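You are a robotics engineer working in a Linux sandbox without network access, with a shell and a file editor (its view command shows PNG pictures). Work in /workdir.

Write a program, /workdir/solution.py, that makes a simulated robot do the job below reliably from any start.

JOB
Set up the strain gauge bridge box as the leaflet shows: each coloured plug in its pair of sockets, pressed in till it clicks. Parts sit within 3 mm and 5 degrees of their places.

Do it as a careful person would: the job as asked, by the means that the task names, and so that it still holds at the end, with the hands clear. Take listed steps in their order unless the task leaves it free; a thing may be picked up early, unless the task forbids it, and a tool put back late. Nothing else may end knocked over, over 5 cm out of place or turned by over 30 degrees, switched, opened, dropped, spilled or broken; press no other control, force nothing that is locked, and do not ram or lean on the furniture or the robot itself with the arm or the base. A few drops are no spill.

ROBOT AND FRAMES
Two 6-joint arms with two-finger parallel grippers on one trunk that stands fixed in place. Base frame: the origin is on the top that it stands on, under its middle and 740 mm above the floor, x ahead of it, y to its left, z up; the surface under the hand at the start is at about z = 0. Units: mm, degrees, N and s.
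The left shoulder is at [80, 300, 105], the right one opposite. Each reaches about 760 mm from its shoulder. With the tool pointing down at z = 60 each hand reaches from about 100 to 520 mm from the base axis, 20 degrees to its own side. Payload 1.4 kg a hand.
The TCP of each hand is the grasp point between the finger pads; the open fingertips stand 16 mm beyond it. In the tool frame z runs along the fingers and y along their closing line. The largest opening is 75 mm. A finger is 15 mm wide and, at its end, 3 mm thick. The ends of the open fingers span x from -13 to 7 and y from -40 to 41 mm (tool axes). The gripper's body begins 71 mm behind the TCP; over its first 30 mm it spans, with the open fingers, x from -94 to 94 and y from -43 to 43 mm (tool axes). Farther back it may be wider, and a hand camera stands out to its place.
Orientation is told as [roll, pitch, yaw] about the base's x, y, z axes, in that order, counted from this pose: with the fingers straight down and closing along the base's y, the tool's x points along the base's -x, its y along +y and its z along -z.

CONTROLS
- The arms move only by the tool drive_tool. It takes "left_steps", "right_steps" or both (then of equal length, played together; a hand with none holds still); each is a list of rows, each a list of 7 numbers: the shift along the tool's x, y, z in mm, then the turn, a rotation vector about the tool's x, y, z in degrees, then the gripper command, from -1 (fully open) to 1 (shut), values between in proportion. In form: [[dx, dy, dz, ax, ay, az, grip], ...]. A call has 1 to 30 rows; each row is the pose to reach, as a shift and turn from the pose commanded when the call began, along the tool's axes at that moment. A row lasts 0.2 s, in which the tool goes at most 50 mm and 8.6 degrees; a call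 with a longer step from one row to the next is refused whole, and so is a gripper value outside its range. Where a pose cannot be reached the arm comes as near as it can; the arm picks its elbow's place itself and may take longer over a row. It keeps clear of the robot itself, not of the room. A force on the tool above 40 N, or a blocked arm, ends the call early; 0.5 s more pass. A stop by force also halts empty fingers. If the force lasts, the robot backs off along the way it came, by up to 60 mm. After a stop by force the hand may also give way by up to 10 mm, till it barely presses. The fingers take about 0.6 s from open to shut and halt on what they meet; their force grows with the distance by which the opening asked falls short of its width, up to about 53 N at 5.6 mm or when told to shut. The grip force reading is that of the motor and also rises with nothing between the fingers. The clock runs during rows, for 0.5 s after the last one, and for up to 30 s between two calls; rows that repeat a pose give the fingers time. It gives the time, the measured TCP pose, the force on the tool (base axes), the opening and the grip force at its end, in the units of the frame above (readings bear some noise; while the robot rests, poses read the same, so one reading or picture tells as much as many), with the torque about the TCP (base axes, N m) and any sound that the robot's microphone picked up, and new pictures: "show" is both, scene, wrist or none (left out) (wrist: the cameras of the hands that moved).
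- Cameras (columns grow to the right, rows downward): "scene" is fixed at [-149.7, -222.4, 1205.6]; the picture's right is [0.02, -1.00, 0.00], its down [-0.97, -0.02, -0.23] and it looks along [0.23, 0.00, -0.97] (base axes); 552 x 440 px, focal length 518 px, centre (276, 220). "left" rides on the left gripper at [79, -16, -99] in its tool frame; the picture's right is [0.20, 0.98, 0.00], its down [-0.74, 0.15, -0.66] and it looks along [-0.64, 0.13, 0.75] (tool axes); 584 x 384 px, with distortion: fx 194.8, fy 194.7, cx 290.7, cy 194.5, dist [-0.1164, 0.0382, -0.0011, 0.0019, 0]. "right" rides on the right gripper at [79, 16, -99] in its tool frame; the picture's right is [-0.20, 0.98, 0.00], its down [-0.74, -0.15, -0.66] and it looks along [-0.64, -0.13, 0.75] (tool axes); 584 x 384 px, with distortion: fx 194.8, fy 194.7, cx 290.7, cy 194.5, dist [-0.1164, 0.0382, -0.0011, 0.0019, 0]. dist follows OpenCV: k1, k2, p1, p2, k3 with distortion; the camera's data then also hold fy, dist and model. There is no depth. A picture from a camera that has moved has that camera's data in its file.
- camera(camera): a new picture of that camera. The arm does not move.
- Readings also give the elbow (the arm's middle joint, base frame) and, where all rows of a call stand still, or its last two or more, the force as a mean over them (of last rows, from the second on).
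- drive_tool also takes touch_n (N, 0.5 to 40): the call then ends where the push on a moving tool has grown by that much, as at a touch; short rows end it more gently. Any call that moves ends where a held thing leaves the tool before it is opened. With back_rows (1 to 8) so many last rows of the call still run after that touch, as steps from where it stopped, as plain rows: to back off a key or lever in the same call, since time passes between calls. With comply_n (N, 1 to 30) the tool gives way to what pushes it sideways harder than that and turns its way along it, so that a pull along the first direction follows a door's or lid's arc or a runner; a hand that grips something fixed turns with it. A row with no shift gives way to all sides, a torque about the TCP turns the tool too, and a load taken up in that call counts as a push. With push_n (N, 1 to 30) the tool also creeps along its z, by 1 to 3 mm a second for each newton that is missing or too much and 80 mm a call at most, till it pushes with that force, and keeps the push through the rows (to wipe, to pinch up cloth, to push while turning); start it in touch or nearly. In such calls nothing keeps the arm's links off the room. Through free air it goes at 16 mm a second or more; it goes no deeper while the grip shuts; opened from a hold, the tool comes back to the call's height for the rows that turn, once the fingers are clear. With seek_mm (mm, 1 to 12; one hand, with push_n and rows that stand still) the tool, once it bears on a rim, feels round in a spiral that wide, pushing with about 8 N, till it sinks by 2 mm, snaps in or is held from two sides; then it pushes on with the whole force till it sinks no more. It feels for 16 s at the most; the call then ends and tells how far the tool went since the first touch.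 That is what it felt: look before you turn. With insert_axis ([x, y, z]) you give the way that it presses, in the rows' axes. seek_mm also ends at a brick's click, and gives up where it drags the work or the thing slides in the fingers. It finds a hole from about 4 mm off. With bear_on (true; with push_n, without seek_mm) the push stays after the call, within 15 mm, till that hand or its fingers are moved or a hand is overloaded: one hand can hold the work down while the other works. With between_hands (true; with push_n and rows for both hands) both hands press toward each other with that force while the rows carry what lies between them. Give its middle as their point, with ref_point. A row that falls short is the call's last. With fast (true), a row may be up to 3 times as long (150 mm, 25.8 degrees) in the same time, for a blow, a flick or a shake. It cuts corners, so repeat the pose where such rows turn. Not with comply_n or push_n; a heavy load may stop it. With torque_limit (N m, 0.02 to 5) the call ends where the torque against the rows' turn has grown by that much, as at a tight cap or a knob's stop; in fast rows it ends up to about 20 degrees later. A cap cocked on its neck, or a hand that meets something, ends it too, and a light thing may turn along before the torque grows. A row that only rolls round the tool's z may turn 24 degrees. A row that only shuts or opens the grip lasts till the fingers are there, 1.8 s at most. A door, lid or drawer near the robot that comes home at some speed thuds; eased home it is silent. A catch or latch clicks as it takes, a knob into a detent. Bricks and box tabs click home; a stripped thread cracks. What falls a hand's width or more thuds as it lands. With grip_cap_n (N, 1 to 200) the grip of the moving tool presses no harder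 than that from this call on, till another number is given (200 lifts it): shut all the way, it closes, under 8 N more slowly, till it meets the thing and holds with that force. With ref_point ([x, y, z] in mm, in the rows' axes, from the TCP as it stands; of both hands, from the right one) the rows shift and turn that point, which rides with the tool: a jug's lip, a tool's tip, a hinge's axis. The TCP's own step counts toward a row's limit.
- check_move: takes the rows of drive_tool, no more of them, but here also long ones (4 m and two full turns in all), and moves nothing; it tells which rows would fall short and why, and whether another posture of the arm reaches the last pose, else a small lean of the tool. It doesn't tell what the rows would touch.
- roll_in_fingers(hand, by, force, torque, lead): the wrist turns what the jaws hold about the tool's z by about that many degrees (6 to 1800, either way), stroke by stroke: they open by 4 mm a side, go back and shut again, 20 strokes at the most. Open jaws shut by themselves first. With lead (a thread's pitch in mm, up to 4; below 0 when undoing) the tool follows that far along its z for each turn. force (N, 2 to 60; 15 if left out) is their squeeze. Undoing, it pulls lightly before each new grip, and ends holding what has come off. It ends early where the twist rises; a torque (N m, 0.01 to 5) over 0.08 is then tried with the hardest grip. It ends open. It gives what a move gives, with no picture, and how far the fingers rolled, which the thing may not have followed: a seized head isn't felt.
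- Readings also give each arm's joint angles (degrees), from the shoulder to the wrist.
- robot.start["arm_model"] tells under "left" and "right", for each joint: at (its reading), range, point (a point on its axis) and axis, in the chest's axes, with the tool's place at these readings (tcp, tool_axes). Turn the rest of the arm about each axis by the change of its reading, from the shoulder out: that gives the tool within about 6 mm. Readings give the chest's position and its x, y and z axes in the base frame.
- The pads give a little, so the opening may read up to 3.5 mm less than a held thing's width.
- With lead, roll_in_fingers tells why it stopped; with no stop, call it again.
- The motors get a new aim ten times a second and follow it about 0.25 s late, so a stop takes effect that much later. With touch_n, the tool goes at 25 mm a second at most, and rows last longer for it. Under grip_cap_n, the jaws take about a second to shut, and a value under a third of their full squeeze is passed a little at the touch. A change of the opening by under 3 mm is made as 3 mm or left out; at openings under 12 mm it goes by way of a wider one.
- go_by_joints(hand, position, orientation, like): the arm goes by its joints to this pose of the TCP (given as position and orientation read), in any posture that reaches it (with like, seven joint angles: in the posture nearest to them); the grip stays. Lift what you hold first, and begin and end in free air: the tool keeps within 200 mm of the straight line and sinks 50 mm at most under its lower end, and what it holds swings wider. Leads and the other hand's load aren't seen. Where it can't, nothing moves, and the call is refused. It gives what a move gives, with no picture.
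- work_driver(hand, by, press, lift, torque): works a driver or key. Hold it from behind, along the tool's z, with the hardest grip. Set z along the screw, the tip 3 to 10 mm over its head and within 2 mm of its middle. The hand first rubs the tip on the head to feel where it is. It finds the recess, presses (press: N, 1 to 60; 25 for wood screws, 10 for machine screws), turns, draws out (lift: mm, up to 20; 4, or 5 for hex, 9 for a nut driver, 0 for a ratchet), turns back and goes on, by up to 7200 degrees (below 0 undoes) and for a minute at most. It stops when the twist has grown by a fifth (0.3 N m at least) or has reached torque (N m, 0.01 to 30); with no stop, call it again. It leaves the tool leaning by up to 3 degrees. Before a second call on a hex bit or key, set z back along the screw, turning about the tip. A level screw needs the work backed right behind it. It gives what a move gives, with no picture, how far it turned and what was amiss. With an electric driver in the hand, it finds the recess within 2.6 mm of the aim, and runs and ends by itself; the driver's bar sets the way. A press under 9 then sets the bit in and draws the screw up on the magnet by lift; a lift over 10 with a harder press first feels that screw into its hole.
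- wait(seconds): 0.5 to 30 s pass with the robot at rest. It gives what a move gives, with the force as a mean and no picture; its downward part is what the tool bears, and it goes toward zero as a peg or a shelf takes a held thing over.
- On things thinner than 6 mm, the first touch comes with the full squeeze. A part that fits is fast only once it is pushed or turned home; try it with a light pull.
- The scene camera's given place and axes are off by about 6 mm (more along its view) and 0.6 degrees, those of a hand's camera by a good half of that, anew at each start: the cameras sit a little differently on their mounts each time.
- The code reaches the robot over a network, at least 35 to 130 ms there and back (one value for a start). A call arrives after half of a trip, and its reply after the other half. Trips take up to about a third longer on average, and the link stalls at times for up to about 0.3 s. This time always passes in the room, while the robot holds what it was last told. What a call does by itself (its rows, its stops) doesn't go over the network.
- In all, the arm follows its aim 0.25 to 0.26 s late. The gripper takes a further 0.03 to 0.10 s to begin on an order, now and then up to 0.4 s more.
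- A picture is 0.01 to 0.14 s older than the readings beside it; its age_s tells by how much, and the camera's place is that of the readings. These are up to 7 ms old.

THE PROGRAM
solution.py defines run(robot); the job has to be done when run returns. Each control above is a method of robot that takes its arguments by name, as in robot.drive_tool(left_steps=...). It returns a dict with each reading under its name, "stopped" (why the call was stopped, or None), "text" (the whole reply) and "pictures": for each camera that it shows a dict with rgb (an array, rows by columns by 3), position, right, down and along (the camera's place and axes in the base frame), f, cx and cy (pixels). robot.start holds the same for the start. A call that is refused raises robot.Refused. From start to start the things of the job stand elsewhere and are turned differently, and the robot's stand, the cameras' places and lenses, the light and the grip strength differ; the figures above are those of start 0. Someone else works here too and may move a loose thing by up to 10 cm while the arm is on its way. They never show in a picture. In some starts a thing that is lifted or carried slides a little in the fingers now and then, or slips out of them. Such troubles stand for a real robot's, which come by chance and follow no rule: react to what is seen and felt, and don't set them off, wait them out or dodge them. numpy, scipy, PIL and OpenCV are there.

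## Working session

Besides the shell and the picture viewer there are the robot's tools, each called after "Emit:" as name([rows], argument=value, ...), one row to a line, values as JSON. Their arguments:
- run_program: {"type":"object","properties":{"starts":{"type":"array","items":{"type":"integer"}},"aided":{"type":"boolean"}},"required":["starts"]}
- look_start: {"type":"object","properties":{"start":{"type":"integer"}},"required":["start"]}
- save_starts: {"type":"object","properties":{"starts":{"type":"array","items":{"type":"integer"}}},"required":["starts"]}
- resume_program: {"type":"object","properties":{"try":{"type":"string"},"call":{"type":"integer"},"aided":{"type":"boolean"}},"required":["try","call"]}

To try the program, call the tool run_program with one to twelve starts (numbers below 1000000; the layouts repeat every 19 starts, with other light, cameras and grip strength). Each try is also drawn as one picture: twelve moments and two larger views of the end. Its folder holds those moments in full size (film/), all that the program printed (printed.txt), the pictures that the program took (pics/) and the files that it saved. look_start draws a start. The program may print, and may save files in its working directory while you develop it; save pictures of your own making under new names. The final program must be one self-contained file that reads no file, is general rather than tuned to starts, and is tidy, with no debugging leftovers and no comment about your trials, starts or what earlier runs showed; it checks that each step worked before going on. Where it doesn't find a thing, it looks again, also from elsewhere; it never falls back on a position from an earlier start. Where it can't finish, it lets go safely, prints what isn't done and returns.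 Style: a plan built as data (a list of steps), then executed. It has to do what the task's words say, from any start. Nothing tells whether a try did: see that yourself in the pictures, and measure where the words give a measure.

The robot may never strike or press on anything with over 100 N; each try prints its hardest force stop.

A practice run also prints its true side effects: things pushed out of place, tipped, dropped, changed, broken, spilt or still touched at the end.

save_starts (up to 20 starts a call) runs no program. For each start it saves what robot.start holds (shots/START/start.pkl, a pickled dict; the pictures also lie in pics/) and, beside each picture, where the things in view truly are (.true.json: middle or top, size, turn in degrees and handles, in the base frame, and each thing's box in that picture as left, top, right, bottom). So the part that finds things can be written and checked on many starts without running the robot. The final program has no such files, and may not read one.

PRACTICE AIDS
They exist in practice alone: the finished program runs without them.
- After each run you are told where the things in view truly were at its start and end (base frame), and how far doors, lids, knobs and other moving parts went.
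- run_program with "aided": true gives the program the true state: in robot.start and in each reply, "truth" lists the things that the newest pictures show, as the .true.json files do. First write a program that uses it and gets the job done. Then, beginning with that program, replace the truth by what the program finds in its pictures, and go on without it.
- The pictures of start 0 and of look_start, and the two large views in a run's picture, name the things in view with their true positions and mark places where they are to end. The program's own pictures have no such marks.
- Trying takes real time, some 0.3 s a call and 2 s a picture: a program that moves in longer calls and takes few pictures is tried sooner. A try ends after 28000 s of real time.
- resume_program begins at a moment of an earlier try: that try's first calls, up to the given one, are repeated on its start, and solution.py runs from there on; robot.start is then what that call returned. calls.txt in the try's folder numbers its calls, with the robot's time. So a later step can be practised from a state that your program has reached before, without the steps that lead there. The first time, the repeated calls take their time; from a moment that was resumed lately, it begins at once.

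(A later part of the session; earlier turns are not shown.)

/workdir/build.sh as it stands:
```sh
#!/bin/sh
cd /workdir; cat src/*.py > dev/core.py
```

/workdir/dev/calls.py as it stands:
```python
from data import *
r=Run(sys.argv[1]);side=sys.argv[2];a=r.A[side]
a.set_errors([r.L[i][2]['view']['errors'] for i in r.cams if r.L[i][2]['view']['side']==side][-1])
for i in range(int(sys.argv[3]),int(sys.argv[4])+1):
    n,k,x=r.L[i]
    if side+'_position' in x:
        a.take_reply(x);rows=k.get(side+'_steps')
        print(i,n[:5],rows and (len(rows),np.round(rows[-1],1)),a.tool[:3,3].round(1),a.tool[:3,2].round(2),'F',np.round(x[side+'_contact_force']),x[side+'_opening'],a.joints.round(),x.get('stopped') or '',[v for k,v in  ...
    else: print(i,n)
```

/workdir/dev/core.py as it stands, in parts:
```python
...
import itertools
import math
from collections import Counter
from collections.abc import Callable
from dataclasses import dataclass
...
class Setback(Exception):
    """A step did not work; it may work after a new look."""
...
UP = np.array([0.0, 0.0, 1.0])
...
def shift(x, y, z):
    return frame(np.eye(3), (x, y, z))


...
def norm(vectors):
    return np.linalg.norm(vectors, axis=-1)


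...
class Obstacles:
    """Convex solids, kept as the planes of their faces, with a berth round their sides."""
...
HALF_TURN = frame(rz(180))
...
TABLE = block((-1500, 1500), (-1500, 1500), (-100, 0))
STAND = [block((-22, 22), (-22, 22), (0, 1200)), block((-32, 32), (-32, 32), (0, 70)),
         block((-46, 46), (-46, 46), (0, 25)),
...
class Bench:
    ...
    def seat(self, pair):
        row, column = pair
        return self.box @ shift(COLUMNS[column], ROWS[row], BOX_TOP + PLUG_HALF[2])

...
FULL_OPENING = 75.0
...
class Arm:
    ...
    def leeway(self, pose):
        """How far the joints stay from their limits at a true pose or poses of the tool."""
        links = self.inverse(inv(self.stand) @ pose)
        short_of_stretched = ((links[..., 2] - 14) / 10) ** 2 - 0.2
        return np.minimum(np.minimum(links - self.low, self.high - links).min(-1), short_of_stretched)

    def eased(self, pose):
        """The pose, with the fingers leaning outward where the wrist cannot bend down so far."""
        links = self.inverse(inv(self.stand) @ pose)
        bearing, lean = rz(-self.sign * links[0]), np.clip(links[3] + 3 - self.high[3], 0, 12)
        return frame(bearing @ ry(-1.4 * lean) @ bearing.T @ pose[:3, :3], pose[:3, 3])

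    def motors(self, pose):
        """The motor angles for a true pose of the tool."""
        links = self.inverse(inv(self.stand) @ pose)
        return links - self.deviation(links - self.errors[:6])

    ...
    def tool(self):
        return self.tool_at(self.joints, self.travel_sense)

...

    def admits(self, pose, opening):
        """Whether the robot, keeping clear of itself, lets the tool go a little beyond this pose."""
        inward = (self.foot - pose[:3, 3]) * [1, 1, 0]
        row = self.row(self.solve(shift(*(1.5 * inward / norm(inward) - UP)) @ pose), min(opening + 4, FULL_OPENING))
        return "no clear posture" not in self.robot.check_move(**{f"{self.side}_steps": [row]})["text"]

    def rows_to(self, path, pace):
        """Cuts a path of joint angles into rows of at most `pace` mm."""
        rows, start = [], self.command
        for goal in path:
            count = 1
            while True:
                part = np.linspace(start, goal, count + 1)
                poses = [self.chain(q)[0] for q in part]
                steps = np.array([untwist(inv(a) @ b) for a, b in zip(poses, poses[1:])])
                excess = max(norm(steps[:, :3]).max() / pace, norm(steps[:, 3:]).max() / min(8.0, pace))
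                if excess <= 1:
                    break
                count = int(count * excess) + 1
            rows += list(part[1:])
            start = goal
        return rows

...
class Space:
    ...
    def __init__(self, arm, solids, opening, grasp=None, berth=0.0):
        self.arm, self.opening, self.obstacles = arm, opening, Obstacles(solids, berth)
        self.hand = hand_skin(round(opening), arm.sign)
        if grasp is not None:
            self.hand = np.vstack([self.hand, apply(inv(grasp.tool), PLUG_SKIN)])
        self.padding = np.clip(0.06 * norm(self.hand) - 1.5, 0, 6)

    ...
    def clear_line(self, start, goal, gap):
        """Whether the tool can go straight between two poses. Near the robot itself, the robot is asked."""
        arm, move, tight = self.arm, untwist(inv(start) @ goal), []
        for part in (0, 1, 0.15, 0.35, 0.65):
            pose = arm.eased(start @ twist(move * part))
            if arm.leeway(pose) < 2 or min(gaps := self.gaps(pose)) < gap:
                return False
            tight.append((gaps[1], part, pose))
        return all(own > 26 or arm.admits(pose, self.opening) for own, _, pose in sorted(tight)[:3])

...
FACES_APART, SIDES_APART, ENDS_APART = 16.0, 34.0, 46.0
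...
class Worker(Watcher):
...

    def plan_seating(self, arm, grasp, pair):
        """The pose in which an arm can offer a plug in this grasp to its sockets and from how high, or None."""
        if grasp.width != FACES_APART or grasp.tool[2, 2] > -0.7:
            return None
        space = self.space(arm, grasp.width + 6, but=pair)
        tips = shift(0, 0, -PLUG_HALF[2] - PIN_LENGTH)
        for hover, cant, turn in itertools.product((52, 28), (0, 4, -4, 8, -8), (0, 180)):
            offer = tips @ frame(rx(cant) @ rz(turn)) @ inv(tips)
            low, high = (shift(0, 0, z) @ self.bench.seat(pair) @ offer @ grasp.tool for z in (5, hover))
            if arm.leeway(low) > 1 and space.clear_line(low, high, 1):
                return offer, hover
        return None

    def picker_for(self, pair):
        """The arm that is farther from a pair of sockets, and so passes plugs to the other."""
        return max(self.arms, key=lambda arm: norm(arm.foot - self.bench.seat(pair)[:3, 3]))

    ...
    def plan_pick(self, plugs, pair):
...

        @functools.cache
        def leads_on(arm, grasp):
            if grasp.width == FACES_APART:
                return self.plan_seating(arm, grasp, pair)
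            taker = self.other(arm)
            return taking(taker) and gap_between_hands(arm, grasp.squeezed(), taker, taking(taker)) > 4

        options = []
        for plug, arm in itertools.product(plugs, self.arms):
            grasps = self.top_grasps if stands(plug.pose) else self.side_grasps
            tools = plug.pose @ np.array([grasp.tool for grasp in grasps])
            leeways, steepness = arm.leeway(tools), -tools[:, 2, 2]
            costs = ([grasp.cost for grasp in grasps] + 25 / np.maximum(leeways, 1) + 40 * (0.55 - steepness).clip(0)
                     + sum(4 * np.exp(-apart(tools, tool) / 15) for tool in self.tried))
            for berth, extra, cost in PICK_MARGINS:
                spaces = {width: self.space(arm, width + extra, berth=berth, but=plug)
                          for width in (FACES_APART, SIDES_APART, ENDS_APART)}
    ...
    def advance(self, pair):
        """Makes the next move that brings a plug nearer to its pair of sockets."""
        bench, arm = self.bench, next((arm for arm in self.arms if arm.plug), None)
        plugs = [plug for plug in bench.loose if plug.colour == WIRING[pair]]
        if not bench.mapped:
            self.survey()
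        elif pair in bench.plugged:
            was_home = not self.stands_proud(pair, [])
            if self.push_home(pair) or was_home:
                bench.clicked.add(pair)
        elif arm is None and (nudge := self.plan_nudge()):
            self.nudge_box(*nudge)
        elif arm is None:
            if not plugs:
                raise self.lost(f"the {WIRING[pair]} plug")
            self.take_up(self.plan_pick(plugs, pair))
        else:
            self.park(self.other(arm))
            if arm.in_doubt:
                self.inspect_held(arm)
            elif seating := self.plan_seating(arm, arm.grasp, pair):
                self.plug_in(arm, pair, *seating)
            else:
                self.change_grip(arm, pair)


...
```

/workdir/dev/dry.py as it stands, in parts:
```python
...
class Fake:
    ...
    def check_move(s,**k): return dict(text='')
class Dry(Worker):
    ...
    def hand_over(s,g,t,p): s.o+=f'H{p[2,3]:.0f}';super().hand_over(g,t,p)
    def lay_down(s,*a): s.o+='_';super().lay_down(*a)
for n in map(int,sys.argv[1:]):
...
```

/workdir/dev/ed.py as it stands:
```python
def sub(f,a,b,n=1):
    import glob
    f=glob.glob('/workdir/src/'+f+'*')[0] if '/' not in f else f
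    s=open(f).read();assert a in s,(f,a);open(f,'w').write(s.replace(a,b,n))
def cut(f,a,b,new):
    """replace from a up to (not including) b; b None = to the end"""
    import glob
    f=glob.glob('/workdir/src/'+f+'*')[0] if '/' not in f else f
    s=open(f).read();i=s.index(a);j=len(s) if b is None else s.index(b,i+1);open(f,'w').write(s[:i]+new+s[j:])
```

```bash
cd /workdir; cat > /tmp/e.py <<'E'
from ed import *
cut('k_','    def plan_seating(','    def picker_for(','''    def plan_seating(self, arm, grasp, pair, leeway=4.5):
        """Which way round and from how high an arm can offer a plug in this grasp to its sockets, or None."""
        if grasp.width != FACES_APART or grasp.tool[2, 2] > -0.7:
            return None
        space = self.space(arm, grasp.width + 6, but=pair)
        for hover, offer in itertools.product((52, 28), (np.eye(4), HALF_TURN)):
            low, entry, high = (shift(0, 0, z) @ self.bench.seat(pair) @ offer @ grasp.tool for z in (5, 18, hover))
            if arm.leeway(entry) > leeway and space.clear_line(low, high, 1):
                return offer, hover
        return None

''')
sub('k_','elif seating := self.plan_seating(arm, arm.grasp, pair):','elif seating := self.plan_seating(arm, arm.grasp, pair, leeway=2):')
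sub('k_','''        options = []
        for plug, arm in itertools.product(plugs, self.arms):''','''        if not any(map(taking, self.arms)):
            raise Setback("no hand can reach the sockets")
        options = []
        for plug, arm in itertools.product(plugs, self.arms):''')
cut('c_','    def admits(','    def rows_to(','''    def admits(self, pose, opening, margin):
        """Whether the robot, keeping clear of itself, lets the tool go by a margin beyond this pose."""
        inward = min((STAND_FEET - pose[:3, 3]) * [1, 1, 0], key=norm)
        beyond = shift(*(margin * inward / norm(inward) - UP)) @ pose
        row = self.row(self.motors(self.eased(beyond)), min(opening + 4, FULL_OPENING))
        text = self.robot.check_move(**{f"{self.side}_steps": [row]})["text"]
        stopped_near = re.search(r"robot's body; short by [12]?\\d\\b", text)
        return "no clear posture" not in text and not stopped_near

''')
sub('a_','import math\n','import math\nimport re\n')
sub('b_','STAND = [block','STAND_FEET = np.array([[0.0, 0.0, 0.0], [60.0, -300.0, 0.0], [60.0, 300.0, 0.0]])\nSTAND = [block')
sub('h_','''self.arm, self.opening, self.obstacles = arm, opening, Obstacles(solids, berth)''','''self.arm, self.opening, self.berth, self.obstacles = arm, opening, berth, Obstacles(solids, berth)''')
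sub('h_','''        return all(own > 26 or arm.admits(pose, self.opening) for own, _, pose in sorted(tight)[:3])''','''        return all(own > 26 or arm.admits(pose, self.opening, 1.5 + 0.7 * self.berth)
                   for own, _, pose in sorted(tight)[:3])''')
E
PYTHONPATH=dev python3 /tmp/e.py; sed -i "s/    def lay_down(s,\*a): s.o+='_'/    def survey(s): s.bench.box=s.bench.box@shift(0,s.bench.nudged,0);s.bench.mapped=True;s.o+='NUDGE'\n&/" dev/dry.py; ./build.sh; (PYTHONPATH=dev python3 dev/dry.py 17 0 1 2 3 4 5 6 7 > /tmp/d1 2>&1 & PYTHONPATH=dev python3 dev/dry.py 8 9 10 11 12 13 14 15 16 18 > /tmp/d2 2>&1; wait); cat /tmp/d1 /tmp/d2 | cut -c1-330
```

```text
Traceback (most recent call last):
  File "/workdir/dev/dry.py", line 3, in <module>
    from lay import *
  File "/workdir/dev/lay.py", line 2, in <module>
    from aid import *
  File "/workdir/dev/aid.py", line 1, in <module>
    from core import *
  File "/workdir/dev/core.py", line 20, in <module>
    import cv2
ModuleNotFoundError: No module named 'cv2'
Traceback (most recent call last):
  File "/workdir/dev/dry.py", line 3, in <module>
    from lay import *
  File "/workdir/dev/lay.py", line 2, in <module>
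    from aid import *
  File "/workdir/dev/aid.py", line 1, in <module>
    from core import *
  File "/workdir/dev/core.py", line 20, in <module>
    import cv2
ModuleNotFoundError: No module named 'cv2'
```

```bash
cd /workdir; (./py dev/dry.py 17 0 1 2 3 4 5 6 7 > /tmp/d1 2>&1 & sleep 4; ./py dev/dry.py 8 9 10 11 12 13 14 15 16 18 > /tmp/d2 2>&1; wait); cat /tmp/d1 /tmp/d2 | cut -c1-330
```

```text
17 483s cpu14  bla:NUDGErW0/16pr blu:rW0/16pr yel:rN1/16_lN0/16H131pr whi:lN0/16H131pr bla:lN1/9H148pr gre:lN2/16H160pr red:rW0/16pr ora:rW1/16pr bla:rN1/16_lN0/16H124pr red:rN0/16_lN0/16H124pr whi:rN0/16_lN0/16H124pr
0 479s cpu15  bla:rW0/16pr blu:rW0/16pr yel:rL9/16_lN0/16H124pr whi:lN3/12H152pr bla:lN1/16H128pr gre:lN1/16H128pr red:rW0/16pr ora:rW0/16pr bla:rN0/16_lN0/16H124pr red:rN0/16_lN0/16H124pr whi:rN0/16_lN0/16H124pr
1 463s cpu20  bla:rW0/16pr blu:rW2/16pr yel:lN0/16H205pr whi:lN1/16H171pr bla:rN4/9H163_lN0/16H126pr gre:lN7/7H171pr red:rW4/16pr ora:rW0/16pr bla:lN2/16H183pr red:rL9/16_lN0/16H205pr whi:rN2/16_lN0/16H205pr
2 437s cpu17  bla:lN0/16H154pr blu:rW0/16pr yel:lN2/16_lN0/16H154pr whi:lN1/16H131pr bla:lW1/16pr gre:lN0/16H154pr red:rW0/16pr ora:rW2/16pr bla:rN2/9_rN0/16H175pr red:rN0/16_lN0/16H131pr whi:rL9/16_lN0/16H124pr
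3 461s cpu22  bla:rW0/16pr blu:rW0/16pr yel:lN1/16H128pr whi:lN0/16H131pr bla:rN0/16_lN0/16H131pr gre:lN1/16H124pr red:rW0/16pr ora:rW0/16pr bla:rN2/16_lN0/16H124pr red:rN3/7_lN0/16H124pr whi:rL9/16_lN0/16H124pr
4 423s cpu9  bla:lW1/16pr blu:rW0/16pr yel:lN6/16H154pr whi:lN1/12H131pr bla:lN1/16H131pr gre:lN0/16H154pr red:rW0/16pr ora:rW2/16pr bla:rN3/16H129pr red:rN2/16_lN1/16H148pr whi:rN1/16_lN0/16H124pr
5 464s cpu19  bla:rW0/16pr blu:rW0/16pr yel:lN1/16H148pr whi:lN2/16H148pr bla:lN1/16H154pr gre:lN1/16_lN0/16H131pr red:rW0/16pr ora:rW0/16pr bla:rN0/16_lN0/16H131pr red:lL9/16_lN0/16H124pr whi:rN1/16_lN0/16H124pr
6 454s cpu17  bla:rN1/16H121pr blu:rW0/16pr yel:lN1/16H131pr whi:lN1/16H131pr bla:lW0/16pr gre:rN3/12H123pr red:rW0/16pr ora:rW2/16pr bla:lN1/16_lN0/16H124pr red:rN0/16_lN0/16H131pr whi:rL8/16_lN1/16H148pr
7 466s cpu20  bla:rW0/16pr blu:rW0/16pr yel:lN0/16H131pr whi:rN1/16_lN0/16H131pr bla:lN3/16H152pr gre:lN1/16_lN0/16H131pr red:rW0/16pr ora:rW0/16pr bla:rN1/16_lN0/16H124pr red:rN0/16_lN0/16H131pr whi:lN3/12_lN1/16H128pr
8 458s cpu19  bla:rN1/16_lN0/16H154pr blu:rW0/16pr yel:lN1/16H131pr whi:rN1/16_lN0/16H154pr bla:lW1/16pr gre:lN1/16H148pr red:rW0/16pr ora:rW3/16pr bla:rN6/12H121pr red:rN4/12_lN0/16H131pr whi:rN2/12_lN0/16H131pr
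9 474s cpu22  bla:lN0/16H154pr blu:rW0/16pr yel:lN0/16H154pr whi:rN1/16_lN0/16H154pr bla:lW1/16pr gre:rL9/16_lN0/16H154pr red:rW0/16pr ora:rW2/16pr bla:rN1/9H121pr red:rN0/16_lN0/16H131pr whi:rL9/16_lN0/16H124pr
10 469s cpu19  bla:lW1/16pr blu:rW0/16pr yel:lN1/16_lN0/16H154pr whi:lN2/16H131pr bla:rN3/16H159pr gre:rN6/16H129pr red:rW0/16pr ora:rW2/16pr bla:rN1/9_lN0/16H131pr red:rN0/16_lN0/16H131pr whi:rN0/16_lN0/16H131pr
11 459s cpu11  bla:rW0/16pr blu:rW0/16pr yel:lN1/16_lN0/16H131pr whi:lN2/16H124pr bla:lN1/16H128pr gre:lN0/16H131pr red:rW0/16pr ora:rW0/16pr bla:rN0/16_lN0/16H131pr red:rN1/16_lN1/16H154pr whi:rN0/16_lN1/16H154pr
12 479s cpu16  bla:rW0/16pr blu:rW2/16pr yel:lN0/16H205pr whi:rN0/16_lN0/16H205pr bla:rN0/16_lN0/16H205pr gre:lN0/16H205pr red:rW4/16pr ora:rW0/16pr bla:lN2/16_lN0/16H205pr red:rN1/16_lN0/16H205pr whi:rN1/16_lN0/16H205pr
13 392s cpu9  bla:lW0/16pl blu:rW0/16pr yel:lN2/16H154pr whi:lN0/16H125pr bla:rN1/16H128pl gre:lN2/16H154pr red:rW0/16pr ora:lW3/16pr bla:rN2/16H128pl red:rN1/16H162pr whi:rN0/16_lN0/16H131pr
14 464s cpu13  bla:rW0/16pr blu:rW0/16pr yel:lN1/16H148pr whi:rN0/16_lN0/16H131pr bla:lN1/16H148pr gre:lN6/16H154pr red:rW0/16pr ora:rW1/16pr bla:rN1/16_lN0/16H124pr red:rN1/16_lN0/16H124pr whi:rN2/16_lN0/16H131pr
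15 461s cpu15  bla:rN0/16_lN0/16H154pr blu:rW0/16pr yel:lN0/16H154pr whi:rN0/16_lN0/16H154pr bla:lN1/16H148pr gre:lN1/16H148pr red:rW0/16pr ora:rW2/16pr bla:lW1/16pr red:rN0/16_lN0/16H124pr whi:lN1/12_lN0/16H124pr
16 400s cpu12  bla:lW0/16pl blu:rW0/16pr yel:lL13/7H141pr whi:lN1/16H131pr bla:rN0/16H162pl gre:lN1/16H154pr red:rN0/16H162pr ora:lW2/16pr bla:lN2/16H152pl red:rW0/16pr whi:rN0/16_lN0/16H131pr
18 472s cpu20  bla:lN0/16H131pr blu:rW0/16pr yel:rN0/16_lN0/16H131pr whi:lN1/16H148pr bla:rW0/16pr gre:rN1/12_lN0/16H131pr red:rW0/16pr ora:rW0/16pr bla:rN1/16_lN0/16H131pr red:rN7/16_lN0/16H124pr whi:rN2/16_lN0/16H124pr
```

Emit:
run_program(starts=[55,49,50,51,52,53,54,56], aided=true)

```text
start 55: the program ran to its end; ended at 1069 s after 841 calls; force stops 0; side effects: none; picture: runs/025_start55/film.png
truly, at the start (base frame, mm): bridge box middle [206.0, -228.0, 24.0], turned -92.0 degrees; black link plug middle [268.0, 7.0, 31.0], turned -81.0 degrees; blue dummy plug middle [262.0, -414.0, 31.0], turned -90.0 degrees; yellow shunt plug middle [187.0, 33.0, 14.0], turned -97.0 degrees; white gain plug middle [179.0, 117.0, 12.0], turned -130.0 degrees; black link plug middle [352.0, -318.0, 8.0], turned 163.0 degrees; green dummy plug middle [374.0, 63.0, 12.0], turned 72.0 degrees; red shunt plug middle [333.0, -484.0, 14.0], turned 73.0 degrees; orange gain plug middle [256.0, 78.0, 31.0], turned -81.0 degrees; black link plug middle [345.0, -93.0, 8.0], turned 87.0 degrees; red shunt plug middle [262.0, -486.0, 31.0], turned -90.0 degrees; white gain plug middle [90.0, -448.0, 8.0], turned -5.0 degrees; leaflet middle [531.0, -174.0, 133.0], turned -84.0 degrees; resistor board middle [260.0, -450.0, 11.0], turned -90.0 degrees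; plug board middle [260.0, 42.0, 11.0], turned -81.0 degrees
truly, at the end (base frame, mm): bridge box middle [226.0, -230.0, 24.0], turned -91.0 degrees; black link plug middle [262.0, -146.0, 57.0], turned -91.0 degrees; blue dummy plug middle [261.0, -203.0, 57.0], turned -91.0 degrees; yellow shunt plug middle [259.0, -259.0, 57.0], turned -91.0 degrees; white gain plug middle [258.0, -315.0, 57.0], turned -91.0 degrees; black link plug middle [178.0, -144.0, 57.0], turned 89.0 degrees; green dummy plug middle [219.0, -202.0, 57.0], turned -91.0 degrees; red shunt plug middle [175.0, -257.0, 57.0], turned 89.0 degrees; orange gain plug middle [216.0, -314.0, 58.0], turned -91.0 degrees; black link plug middle [220.0, -145.0, 57.0], turned 89.0 degrees; red shunt plug middle [217.0, -258.0, 57.0], turned -91.0 degrees; white gain plug middle [174.0, -313.0, 57.0], turned -91.0 degrees; resistor board middle [260.0, -450.0, 11.0], turned -90.0 degrees; plug board middle [260.0, 42.0, 11.0], turned -81.0 degrees; leaflet middle [531.0, -174.0, 133.0], turned -84.0 degrees

start 49: the program ran to its end; ended at 1142 s after 811 calls; force stops 0; side effects: none; picture: runs/025_start49/film.png
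truly, at the start (base frame, mm): bridge box middle [270.0, -248.0, 24.0], turned -100.0 degrees; black link plug middle [312.0, -46.0, 31.0], turned -90.0 degrees; blue dummy plug middle [312.0, -464.0, 31.0], turned -90.0 degrees; yellow shunt plug middle [343.0, 36.0, 17.0], turned 90.0 degrees; white gain plug middle [435.0, 24.0, 11.0], turned -147.0 degrees; black link plug middle [128.0, -515.0, 8.0], turned -93.0 degrees; green dummy plug middle [426.0, 114.0, 8.0], turned -30.0 degrees; red shunt plug middle [429.0, -493.0, 12.0], turned 21.0 degrees; orange gain plug middle [312.0, 26.0, 31.0], turned -89.0 degrees; black link plug middle [234.0, 135.0, 8.0], turned 20.0 degrees; red shunt plug middle [312.0, -536.0, 31.0], turned -90.0 degrees; white gain plug middle [306.0, -644.0, 8.0], turned -69.0 degrees; leaflet middle [586.0, -286.0, 133.0], turned -94.0 degrees; resistor board middle [310.0, -500.0, 11.0], turned -90.0 degrees; plug board middle [310.0, -10.0, 11.0], turned -90.0 degrees
truly, at the end (base frame, mm): bridge box middle [270.0, -248.0, 24.0], turned -100.0 degrees; black link plug middle [318.0, -171.0, 57.0], turned -100.0 degrees; blue dummy plug middle [308.0, -227.0, 57.0], turned -100.0 degrees; yellow shunt plug middle [298.0, -283.0, 58.0], turned 80.0 degrees; white gain plug middle [206.0, -323.0, 57.0], turned -100.0 degrees; black link plug middle [236.0, -156.0, 57.0], turned 80.0 degrees; green dummy plug middle [267.0, -220.0, 57.0], turned -100.0 degrees; red shunt plug middle [216.0, -268.0, 57.0], turned -100.0 degrees; orange gain plug middle [247.0, -329.0, 57.0], turned -100.0 degrees; black link plug middle [277.0, -164.0, 57.0], turned 80.0 degrees; red shunt plug middle [257.0, -275.0, 57.0], turned -100.0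 degrees; white gain plug middle [289.0, -337.0, 58.0], turned -100.0 degrees; resistor board middle [310.0, -500.0, 11.0], turned -90.0 degrees; leaflet middle [586.0, -286.0, 133.0], turned -94.0 degrees; plug board middle [309.0, -9.0, 11.0], turned -90.0 degrees

start 50: the program ran to its end; ended at 1161 s after 733 calls; force stops 0; side effects: none; picture: runs/025_start50/film.png
truly, at the start (base frame, mm): bridge box middle [382.0, -191.0, 24.0], turned -45.0 degrees; black link plug middle [253.0, -24.0, 31.0], turned -45.0 degrees; blue dummy plug middle [549.0, -320.0, 31.0], turned -45.0 degrees; yellow shunt plug middle [124.0, 64.0, 8.0], turned 166.0 degrees; white gain plug middle [83.0, -125.0, 8.0], turned 105.0 degrees; black link plug middle [360.0, -370.0, 8.0], turned 156.0 degrees; green dummy plug middle [198.0, 157.0, 8.0], turned -73.0 degrees; red shunt plug middle [605.0, -453.0, 10.0], turned -151.0 degrees; orange gain plug middle [202.0, 27.0, 31.0], turned -45.0 degrees; black link plug middle [253.0, 101.0, 14.0], turned 92.0 degrees; red shunt plug middle [600.0, -371.0, 31.0], turned -45.0 degrees; white gain plug middle [543.0, -161.0, 8.0], turned -51.0 degrees; resistor board middle [573.0, -346.0, 11.0], turned -45.0 degrees; leaflet middle [588.0, 14.0, 133.0], turned -39.0 degrees; plug board middle [226.0, 0.0, 11.0], turned -45.0 degrees
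truly, at the end (base frame, mm): bridge box middle [382.0, -191.0, 24.0], turned -45.0 degrees; black link plug middle [346.0, -107.0, 57.0], turned -45.0 degrees; blue dummy plug middle [386.0, -147.0, 57.0], turned -45.0 degrees; yellow shunt plug middle [425.0, -186.0, 57.0], turned -45.0 degrees; white gain plug middle [465.0, -226.0, 57.0], turned -45.0 degrees; black link plug middle [317.0, -137.0, 58.0], turned -45.0 degrees; green dummy plug middle [356.0, -177.0, 57.0], turned -45.0 degrees; red shunt plug middle [605.0, -453.0, 10.0], turned -151.0 degrees; orange gain plug middle [436.0, -256.0, 57.0], turned 135.0 degrees; black link plug middle [287.0, -167.0, 69.0], turned -45.0 degrees; red shunt plug middle [396.0, -216.0, 57.0], turned -45.0 degrees; white gain plug middle [543.0, -161.0, 8.0], turned -51.0 degrees; plug board middle [226.0, 0.0, 11.0], turned -45.0 degrees; resistor board middle [573.0, -347.0, 11.0], turned -45.0 degrees

start 51: the program ran to its end; ended at 991 s after 706 calls; force stops 0; side effects: none; picture: runs/025_start51/film.png
truly, at the start (base frame, mm): bridge box middle [276.0, -71.0, 24.0], turned -90.0 degrees; black link plug middle [312.0, 154.0, 31.0], turned -90.0 degrees; blue dummy plug middle [312.0, -264.0, 31.0], turned -90.0 degrees; yellow shunt plug middle [194.0, 121.0, 12.0], turned 13.0 degrees; white gain plug middle [247.0, 359.0, 8.0], turned 86.0 degrees; black link plug middle [163.0, -239.0, 8.0], turned 75.0 degrees; green dummy plug middle [408.0, 182.0, 14.0], turned 67.0 degrees; red shunt plug middle [368.0, -390.0, 11.0], turned -109.0 degrees; orange gain plug middle [312.0, 226.0, 31.0], turned -90.0 degrees; black link plug middle [420.0, 24.0, 8.0], turned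 72.0 degrees; red shunt plug middle [312.0, -336.0, 31.0], turned -90.0 degrees; white gain plug middle [367.0, -304.0, 14.0], turned -6.0 degrees; resistor board middle [310.0, -300.0, 11.0], turned -90.0 degrees; plug board middle [310.0, 190.0, 11.0], turned -90.0 degrees; leaflet middle [589.0, -69.0, 133.0], turned -90.0 degrees
truly, at the end (base frame, mm): bridge box middle [276.0, -71.0, 24.0], turned -90.0 degrees; black link plug middle [268.0, 13.0, 57.0], turned -90.0 degrees; blue dummy plug middle [310.0, -43.0, 57.0], turned 90.0 degrees; yellow shunt plug middle [310.0, -99.0, 57.0], turned 90.0 degrees; white gain plug middle [310.0, -156.0, 57.0], turned -90.0 degrees; black link plug middle [226.0, 13.0, 57.0], turned 90.0 degrees; green dummy plug middle [268.0, -43.0, 57.0], turned 90.0 degrees; red shunt plug middle [226.0, -99.0, 57.0], turned 90.0 degrees; orange gain plug middle [268.0, -155.0, 57.0], turned -90.0 degrees; black link plug middle [310.0, 13.0, 57.0], turned 90.0 degrees; red shunt plug middle [268.0, -99.0, 57.0], turned 90.0 degrees; white gain plug middle [226.0, -154.0, 58.0], turned 90.0 degrees; resistor board middle [310.0, -300.0, 11.0], turned -90.0 degrees; plug board middle [309.0, 190.0, 11.0], turned -90.0 degrees

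start 52: the program ran to its end; ended at 956 s after 850 calls; force stops 1, the hardest at 40 N; side effects: none; picture: runs/025_start52/film.png
truly, at the start (base frame, mm): bridge box middle [294.0, -208.0, 24.0], turned -94.0 degrees; black link plug middle [326.0, 8.0, 31.0], turned -90.0 degrees; blue dummy plug middle [299.0, -411.0, 31.0], turned -92.0 degrees; yellow shunt plug middle [145.0, -169.0, 8.0], turned -41.0 degrees; white gain plug middle [424.0, -52.0, 8.0], turned 70.0 degrees; black link plug middle [384.0, -388.0, 14.0], turned 68.0 degrees; green dummy plug middle [144.0, -19.0, 8.0], turned 44.0 degrees; red shunt plug middle [409.0, -479.0, 13.0], turned 121.0 degrees; orange gain plug middle [326.0, 80.0, 31.0], turned -90.0 degrees; black link plug middle [258.0, 196.0, 8.0], turned 45.0 degrees; red shunt plug middle [296.0, -483.0, 31.0], turned -92.0 degrees; white gain plug middle [338.0, -619.0, 8.0], turned -121.0 degrees; leaflet middle [578.0, -231.0, 133.0], turned -96.0 degrees; resistor board middle [295.0, -447.0, 11.0], turned -92.0 degrees; plug board middle [324.0, 44.0, 11.0], turned -90.0 degrees
truly, at the end (base frame, mm): bridge box middle [294.0, -208.0, 24.0], turned -94.0 degrees; black link plug middle [291.0, -125.0, 57.0], turned -94.0 degrees; blue dummy plug middle [329.0, -183.0, 57.0], turned -94.0 degrees; yellow shunt plug middle [326.0, -239.0, 57.0], turned -94.0 degrees; white gain plug middle [238.0, -289.0, 57.0], turned -94.0 degrees; black link plug middle [250.0, -121.0, 57.0], turned 86.0 degrees; green dummy plug middle [288.0, -180.0, 57.0], turned -94.0 degrees; red shunt plug middle [242.0, -233.0, 57.0], turned -94.0 degrees; orange gain plug middle [280.0, -291.0, 57.0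], turned -94.0 degrees; black link plug middle [333.0, -127.0, 57.0], turned 86.0 degrees; red shunt plug middle [284.0, -236.0, 57.0], turned -94.0 degrees; white gain plug middle [322.0, -294.0, 57.0], turned -94.0 degrees; resistor board middle [297.0, -448.0, 11.0], turned -93.0 degrees; plug board middle [324.0, 44.0, 11.0], turned -90.0 degrees; leaflet middle [578.0, -231.0, 133.0], turned -96.0 degrees

start 53: the program ran to its end; ended at 1184 s after 1005 calls; force stops 0; side effects: none; picture: runs/025_start53/film.png
truly, at the start (base frame, mm): bridge box middle [258.0, -176.0, 24.0], turned -88.0 degrees; black link plug middle [312.0, 54.0, 31.0], turned -90.0 degrees; blue dummy plug middle [303.0, -363.0, 31.0], turned -90.0 degrees; yellow shunt plug middle [450.0, 190.0, 8.0], turned -149.0 degrees; white gain plug middle [401.0, 33.0, 14.0], turned -9.0 degrees; black link plug middle [407.0, -414.0, 14.0], turned 131.0 degrees; green dummy plug middle [150.0, 54.0, 8.0], turned -17.0 degrees; red shunt plug middle [403.0, -298.0, 10.0], turned 22.0 degrees; orange gain plug middle [312.0, 126.0, 31.0], turned -90.0 degrees; black link plug middle [292.0, 237.0, 8.0], turned 132.0 degrees; red shunt plug middle [303.0, -435.0, 31.0], turned -90.0 degrees; white gain plug middle [222.0, -534.0, 8.0], turned -146.0 degrees; resistor board middle [301.0, -399.0, 11.0], turned -90.0 degrees; leaflet middle [571.0, -166.0, 133.0], turned -86.0 degrees; plug board middle [310.0, 90.0, 11.0], turned -90.0 degrees
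truly, at the end (base frame, mm): bridge box middle [258.0, -176.0, 24.0], turned -88.0 degrees; black link plug middle [205.0, -93.0, 57.0], turned -88.0 degrees; blue dummy plug middle [291.0, -147.0, 57.0], turned -88.0 degrees; yellow shunt plug middle [293.0, -202.0, 57.0], turned -88.0 degrees; white gain plug middle [211.0, -262.0, 57.0], turned -88.0 degrees; black link plug middle [247.0, -92.0, 57.0], turned 92.0 degrees; green dummy plug middle [249.0, -148.0, 57.0], turned -88.0 degrees; red shunt plug middle [209.0, -206.0, 57.0], turned -88.0 degrees; orange gain plug middle [253.0, -260.0, 57.0], turned -88.0 degrees; black link plug middle [289.0, -91.0, 57.0], turned 92.0 degrees; red shunt plug middle [251.0, -204.0, 57.0], turned -88.0 degrees; white gain plug middle [295.0, -258.0, 57.0], turned -88.0 degrees; resistor board middle [301.0, -399.0, 11.0], turned -91.0 degrees; plug board middle [309.0, 90.0, 11.0], turned -90.0 degrees; leaflet middle [571.0, -166.0, 133.0], turned -86.0 degrees

start 54: the program ran to its end; ended at 890 s after 620 calls; force stops 0; side effects: none; picture: runs/025_start54/film.png
truly, at the start (base frame, mm): bridge box middle [258.0, -44.0, 24.0], turned -83.0 degrees; black link plug middle [312.0, 154.0, 31.0], turned -90.0 degrees; blue dummy plug middle [312.0, -264.0, 31.0], turned -90.0 degrees; yellow shunt plug middle [570.0, 206.0, 8.0], turned -46.0 degrees; white gain plug middle [394.0, 41.0, 8.0], turned 133.0 degrees; black link plug middle [201.0, -375.0, 13.0], turned -154.0 degrees; green dummy plug middle [37.0, 121.0, 8.0], turned -62.0 degrees; red shunt plug middle [206.0, -234.0, 14.0], turned -4.0 degrees; orange gain plug middle [312.0, 226.0, 31.0], turned -90.0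 degrees; black link plug middle [495.0, 214.0, 8.0], turned -2.0 degrees; red shunt plug middle [312.0, -336.0, 31.0], turned -90.0 degrees; white gain plug middle [313.0, -454.0, 8.0], turned -151.0 degrees; resistor board middle [310.0, -300.0, 11.0], turned -90.0 degrees; plug board middle [310.0, 190.0, 11.0], turned -90.0 degrees; leaflet middle [550.0, -55.0, 133.0], turned -90.0 degrees
truly, at the end (base frame, mm): bridge box middle [174.0, -54.0, 24.0], turned -78.0 degrees; black link plug middle [148.0, 26.0, 57.0], turned -78.0 degrees; blue dummy plug middle [201.0, -19.0, 57.0], turned -78.0 degrees; yellow shunt plug middle [213.0, -74.0, 58.0], turned -78.0 degrees; white gain plug middle [225.0, -129.0, 57.0], turned -78.0 degrees; black link plug middle [189.0, 35.0, 57.0], turned 102.0 degrees; green dummy plug middle [160.0, -28.0, 57.0], turned 102.0 degrees; red shunt plug middle [131.0, -92.0, 57.0], turned 102.0 degrees; orange gain plug middle [184.0, -138.0, 57.0], turned -78.0 degrees; black link plug middle [107.0, 17.0, 57.0], turned 102.0 degrees; red shunt plug middle [172.0, -83.0, 57.0], turned 102.0 degrees; white gain plug middle [143.0, -147.0, 57.0], turned 102.0 degrees; resistor board middle [310.0, -300.0, 11.0], turned -90.0 degrees; plug board middle [310.0, 190.0, 11.0], turned -90.0 degrees

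start 56: the program ran to its end; ended at 1250 s after 844 calls; force stops 1, the hardest at 40 N; side effects: none; picture: runs/025_start56/film.png
truly, at the start (base frame, mm): bridge box middle [292.0, -272.0, 24.0], turned -88.0 degrees; black link plug middle [312.0, -46.0, 31.0], turned -90.0 degrees; blue dummy plug middle [311.0, -465.0, 31.0], turned -88.0 degrees; yellow shunt plug middle [267.0, -100.0, 10.0], turned 175.0 degrees; white gain plug middle [107.0, -128.0, 8.0], turned 71.0 degrees; black link plug middle [346.0, -658.0, 8.0], turned -118.0 degrees; green dummy plug middle [274.0, 54.0, 14.0], turned -150.0 degrees; red shunt plug middle [158.0, -215.0, 8.0], turned 114.0 degrees; orange gain plug middle [312.0, 26.0, 31.0], turned -90.0 degrees; black link plug middle [286.0, 131.0, 8.0], turned -132.0 degrees; red shunt plug middle [313.0, -537.0, 31.0], turned -88.0 degrees; white gain plug middle [126.0, -401.0, 8.0], turned 51.0 degrees; leaflet middle [556.0, -243.0, 133.0], turned -96.0 degrees; resistor board middle [310.0, -501.0, 11.0], turned -88.0 degrees; plug board middle [310.0, -10.0, 11.0], turned -90.0 degrees
truly, at the end (base frame, mm): bridge box middle [292.0, -272.0, 24.0], turned -88.0 degrees; black link plug middle [281.0, -188.0, 57.0], turned -88.0 degrees; blue dummy plug middle [325.0, -243.0, 57.0], turned -88.0 degrees; yellow shunt plug middle [327.0, -299.0, 57.0], turned -88.0 degrees; white gain plug middle [329.0, -356.0, 57.0], turned -88.0 degrees; black link plug middle [239.0, -190.0, 57.0], turned -88.0 degrees; green dummy plug middle [283.0, -245.0, 57.0], turned -88.0 degrees; red shunt plug middle [243.0, -302.0, 57.0], turned -88.0 degrees; orange gain plug middle [287.0,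 -356.0, 57.0], turned -88.0 degrees; black link plug middle [323.0, -187.0, 57.0], turned -88.0 degrees; red shunt plug middle [285.0, -301.0, 57.0], turned -88.0 degrees; white gain plug middle [245.0, -358.0, 57.0], turned -88.0 degrees; resistor board middle [310.0, -501.0, 11.0], turned -88.0 degrees; leaflet middle [556.0, -243.0, 133.0], turned -96.0 degrees; plug board middle [310.0, -10.0, 11.0], turned -90.0 degrees
```

```bash
cd /workdir; python3 dev/sum.py 025 | cut -c1-1300
```

```text
025_start49 cal3.4/3.4 S11@92 bla:rW>x@115x@122x@133x@142x@150 <<151 the plug may have slid in the fingers>>(INSPECT@153)>! blu:rW>! yel:lNH>! whi:lN <<256 the white plug is not where it was>> S8@310 whi:rN_ whi:lNH>! bla:lNH>! gre:lNH>! red:rW>! ora:rW>! bla:rN_ bla:lNH>! red:rN_ red:lNH>! whi:rN_ whi:lNH>! <<811 The bridge box is set up.>> sim 1142 real 1236 cpu 127 whi0.65 

025_start50 cal3.5/4.7 S11@106 bla:rW>! blu:rW>! yel:lNH>! whi:rN_ whi:lNH>! bla:rN_ bla:lNH>! gre:lNH>! red:rW>! ora:rW>! bla:lN_ bla:lNH>- <<555 the black plug is not where it was>> S2 ['black']@645 <<645 the black plug is not where it was>> S3@714 <<714 no hand can reach the sockets>> <<716 no hand can reach the sockets>> <<718 no hand can reach the sockets>> <<720 no hand can reach the sockets>> <<722 no hand can reach the sockets>> <<724 no hand can reach the sockets>> <<726 no hand can reach the sockets>> <<728 no hand can reach the sockets>> <<730 no hand can reach the sockets>> <<732 no hand can reach the sockets>> <<733 plug black into bridge 3; plug red into shunt 3; plug white into gain 3; check the plugs>> sim 1161 real 1175 cpu 159 bla0.56 bla0.54 bla0.54 bla0.62 

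025_start51 cal3.6/3.2 S11@98 bla:lN <<101 the black plug is not where it was>> S11@145 bla:rNH>! blu:rW>! yel:lNH>! whi:lNH>! bla:lW>! gre:lNH>! red:rW>! ora:lW>! bla:rN <<483 the arm would meet the robot's body; short by 6.0 mm and 0.0 degrees)>> bla:rN_ bla:rNH>! red:rNH>! whi:rN_ whi:lNH>! <<706 The bridge box is set up.>> sim 991 real 1062 cpu 122 

025_start52 cal3.2/3.3 S11@101 bla:lNH>! blu:rW>! yel:lNH>! whi:rN_ whi:lNH>! bla:rW>! gre:lNH>! red:rW>! ora:rW>! bla:rN_ bla:lNH>! red:rN_ red:rN_ red:lNH>! whi:rN_ whi:lNH>! <<850 The bridge box is set up.>> sim 956 real 1058 cpu 99 

025_start53 cal6.5/3.6 cal4.4/3.6 S11@137 bla:lN <<140 the black plug is not where it was>> S11@187 bla:lNH>! blu:rW>! yel:lNH>! whi:rN_ whi:lNH>! bla:rNH>! gre:lNH>! red:rW>! ora:rW>! bla:lW>! red:rN_ red:rN_ red:lNH>! whi:lN_ whi:lNH>! <<1005 The bridge box is set up.>> sim 1184 real 1270 cpu 149 bla0.62 whi0.62 

025_start54 cal133.9/8.3 cal3.2/2.9 S11@128 bla:rNH>! blu:rW>! yel:lLH>! whi:lNH>! bla:lW>! gre:lNH>! red:rW>! ora:lW>! bla:lNH>! red:rNH>! whi:rN_ whi:lNH>! <<620 The bridge box is set up.>> sim 890 real 999 cpu 94 

025_start55 cal4.1/2.9 S11@100 S11@173 bla:rW>! blu:rW>! yel:rN_ yel:lNH>! whi:lNH>! bla:lNH>! gre:lNH>! red:rW>! ora:rW>! bla:rN_ bla:lNH>! red:rN_ red:lNH>! whi:rN_ whi:lNH>! <<841 The bridge box is set up.>> sim 1069 real 1150 cpu 127 

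025_start56 cal2.7/4.3 S11@105 bla:lNH>! blu:rW>! yel:rN_ yel:lNH>! whi:lNH>! bla:rW>! gre:lN_ gre:lNH>! red:rW> <<417 the held thing left the tool; the commanded pose is now the measured one>> S5@461 red:rN_ red:lN <<481 the red plug is not where it was>> S5@521 red:lNH>! ora:rW>! bla:rN_ bla:lNH>! red:rL_ red:lNH>! whi:rN_ whi:lNH>! <<844 The bridge box is set up.>> sim 1250 real 1327 cpu 159 
```

```bash
cd /workdir; ./tr 025_start50 520 716 'seek' | cut -c1-160; ./py dev/calls.py 025_start50 right 531 552 | cut -c1-220
```

```text
[522 723s]   refit hand 0.43 [ 1.6 -0.8  0.2 -0.5  0.1 -0.1] err [-2.7  0.6  1.3] tilt 0 yaw -1
[527 728s]   opening 15.5
[531 731s]   refit meas 0.50 [-1.1  0.1 -1.9 -0.1  0.1 -0. ] err [-1.6  0.5  3.1] tilt 0 yaw -1
[532 735s] plug_in right (3, 'bridge') [0. 0. 0.] 52 [ 1.5 -0.  17.7]
[534 738s]   refit held 0.53 [ 0.1  0.4  0.7  0.1  0.8 -0. ] err [-1.  -1.4  2.6] tilt 1 yaw -1
[534 738s]   box [-0.5  0.8] [-0.6  1.7  0. ]
[536 740s]   refit held 0.62 [ 0.1  0.3  0.7 -0.   0.9 -0. ] err [-1.2 -1.1  2.7] tilt 1 yaw -0
[536 740s]   box [0. 0.] [-0.6  1.7  0. ]
[543 746s]   press [5, 11] False [ 1.1 -0.1  9.3]
[547 750s]   press [15, 19, 23, 27] False [ 0.6 -2.4  4.4]
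[555 763s]   refit proud 0.74 [ 1.7 -1.6  7.8  0.2  0.6 -0.2] err [-1.2 -0.2  1.7] tilt 1 yaw -0
[555 763s] PRINT plug black into bridge 3: the black plug is not where it was
[559 771s] survey
[582 820s] consider white 0.30 [ 506. -363.   38.] no truth
[586 837s] consider red 1.14 [ 602. -448.   11.] err [-0.2 -0.7  1.2] tilt 1 yaw 0
[593 855s] consider black -0.15 [ -33. -535.    8.] no truth
[595 858s] consider black -0.09 [  55. -578.    8.] no truth
[599 867s] consider black 0.17 [ 596. -366.    4.] no truth
[605 876s] consider white 0.86 [ 538. -166.    8.] err [-0.9 -0.1  0.4] tilt -0 yaw -0
[613 897s] consider black 0.28 [ 506. -363.   38.] no truth
[613 897s] consider black 0.56 [ 288. -167.   68.] err [-0.8 -0.2  7.6] tilt 0 yaw -1
[615 904s] consider black 0.32 [ 286. -164.   57.] err [-2.  11.9  8.2] tilt 93 yaw -65
[622 921s] consider black 0.28 [ 506. -363.   38.] no truth
[622 921s] consider black 0.54 [ 287. -167.   68.] err [ 0.3 -0.   7.8] tilt 0 yaw -0
[630 943s] consider black 0.09 [568. 301.  10.] no truth
[630 943s] consider black 0.11 [533. 297.  10.] no truth
[630 943s] consider black 0.32 [ 287. -162.   57.] err [ 4.2 12.5  5.6] tilt 91 yaw -55
[638 963s] consider black 0.28 [ 506. -363.   38.] no truth
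[638 963s] consider black 0.54 [ 287. -167.   68.] err [ 0.3 -0.   7.8] tilt 0 yaw -0
[645 978s] consider black 0.10 [726. 220.   8.] no truth
[645 978s] consider black 0.32 [ 287. -165.   57.] err [ 2.  12.1  6.4] tilt 89 yaw -65
[645 978s] surveyed 2 ['black']
[645 978s] PRINT plug black into bridge 3: the black plug is not where it was
[648 988s] survey
[668 1035s] consider white 0.34 [ 549. -320.   38.] no truth
[668 1035s] consider white 0.34 [ 599. -370.   38.] no truth
[673 1046s] consider red 0.99 [ 602. -448.   11.] err [-0.  -0.3  1.2] tilt -0 yaw 0
[680 1064s] consider black -0.00 [  10. -540.    8.] no truth
[687 1075s] consider black 0.31 [ 4. 37. 10.] no truth
[694 1090s] consider black 0.05 [568. 261.   8.] no truth
[701 1104s] consider black 0.23 [  87. -389.   10.] no truth
[707 1123s] consider white 0.85 [ 538. -166.    8.] err [-1.4 -0.2  0.1] tilt 0 yaw -0
[714 1137s] consider black 0.62 [ 287. -168.   69.] err [-0.9  0.8  7.1] tilt 0 yaw 0
[714 1137s] surveyed 3 []
[714 1137s] PRINT plug black into bridge 3: no hand can reach the sockets
[716 1140s] PRINT plug black into bridge 3: no hand can reach the sockets
531 camera
532 drive None [325.5 124.3 211.3] [ 0.34  0.73 -0.59] F [ 0. -0.  1.] 15.1 [50. 11. 90. 24. 76. 50.]  
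533 drive (13, array([  46.4, -235. , -188.8,   54.8,    5.6,   45.9,    1. ])) [ 287.7 -165.2  134.4] [ 0. -0. -1.] F [2. 2. 2.] 15.1 [ 22.  -0. 102.  76.  87.  63.]  
534 camera
535 drive (3, array([ 0.7, -1. , 28.7,  0.1, -0.7, -0. ,  1. ])) [ 287.6 -166.3  105.2] [ 0.01 -0.01 -1.  ] F [ 4. -1.  2.] 15.1 [ 22.  -0. 109.  69.  88.  64.]  
536 camera
537 drive (1, array([ 0.1, -0.3,  5. ,  0. , -0.1, -0. ,  1. ])) [ 287.4 -166.5  101.5] [ 0.01 -0.01 -1.  ] F [0. 0. 0.] 15.1 [ 22.  -0. 110.  69.  88.  64.]  
538 drive (1, array([-0.7,  0.9,  2.3, -0. , -0.5, -0.2,  1. ])) [ 288.6 -166.7   98.3] [ 0.02 -0.02 -1.  ] F [4. 1. 1.] 15.1 [ 23.  -0. 110.  68.  89.  64.]  
539 drive (1, array([ 0.1,  0.5, -0.6, -0. ,  0.3, -0.1,  1. ])) [ 288.6 -166.5   98. ] [ 0.02 -0.02 -1.  ] F [-4. -3. -0.] 15.1 [ 22.  -0. 110.  68.  88.  64.]  
540 drive (1, array([-0. ,  0.3, -0.8,  0.1,  0.1,  0. ,  1. ])) [ 289.2 -166.5   98.6] [ 0.02 -0.02 -1.  ] F [-4. -2.  0.] 15.1 [ 22.  -0. 110.  68.  89.  64.]  
541 drive (3, array([ 0.1, -0.5,  8. ,  0. ,  0. ,  0. ,  1. ])) [ 289.7 -165.8   92.5] [ 0.02 -0.02 -1.  ] F [ 1. -1.  1.] 15.1 [ 23.  -0. 111.  66.  89.  64.]  
542 drive (2, array([-1.3, -6. ,  8.6,  1.7, -0.3,  0.3,  1. ])) [ 289.6 -166.8   91. ] [ 0.02 -0.02 -1.  ] F [3. 0. 6.] 15.1 [ 23.  -0. 111.  66.  89.  64.]  
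543 drive (2, array([-2.3, -5.1, 10. ,  2. , -0.6,  0. ,  1. ])) [ 289.6 -167.2   90.3] [ 0.02 -0.02 -1.  ] F [ 0. -1. 10.] 15.1 [ 22.  -0. 112.  66.  89.  64.]  
544 drive (2, array([-1.4, -3.4,  7.5,  1.3, -0.5, -0. ,  1. ])) [ 289.5 -167.4   89.9] [ 0.02 -0.02 -1.  ] F [ 2. -1. 16.] 15.1 [ 22.  -0. 112.  66.  89.  64.]  
545 drive (2, array([-1.2, -3.5,  5.8,  1.4, -0.4, -0. ,  1. ])) [ 289.3 -167.6   89.3] [ 0.02 -0.02 -1.  ] F [ 0. -0. 20.] 15.1 [ 22.  -0. 112.  65.  89.  64.]  
546 drive (2, array([-0.9, -4.2,  6.7,  1.5, -0.4, -0.1,  1. ])) [ 288.5 -168.2   88.4] [ 0.02 -0.03 -1.  ] F [ 0.  0. 23.] 15.1 [ 22.  -0. 112.  66.  89.  64.]  
547 drive (2, array([-1.3, -3.3,  6.6,  1.4, -0.5, -0. ,  1. ])) [ 287.6 -168.4   85.4] [ 0.01 -0.03 -1.  ] F [ 1. -0. 24.] 15.1 [ 22.   0. 112.  65.  89.  64.]  
548 drive (5, array([  7.7,  17.4, -41.2,  -8.4,   2.5,   0.2,   1. ])) [ 289.4 -166.7   90.8] [ 0.02 -0.02 -1.  ] F [5. 1. 4.] 15.1 [ 23.  -0. 112.  66.  89.  64.]  
549 drive (1, array([-0. ,  0. ,  0. ,  0. ,  0. ,  0. ,  0.4])) [ 288.9 -166.9   88.9] [ 0.02 -0.02 -1.  ] F [ 1. -0.  1.] 22.1 [ 23.   0. 112.  66.  89.  64.]  
550 drive (5, array([ -0.8,   4.5, -51.5,  -0.6,   0. ,   0.1,   0.4])) [ 287.5 -167.3  135.2] [ 0.01 -0.03 -1.  ] F [-1. -0. -2.] 22.1 [ 22.  -0. 102.  77.  89.  64.]  
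551 drive (7, array([ -6.9, -33.8,  10.4,  -8.8,  -0.2,  46.6,   0.6])) [ 270.5 -196.9  123.1] [ 0.14  0.04 -0.99] F [1. 1. 0.] 15.1 [ 16. -21. 122.  69.  87. 104.]  
552 camera
```

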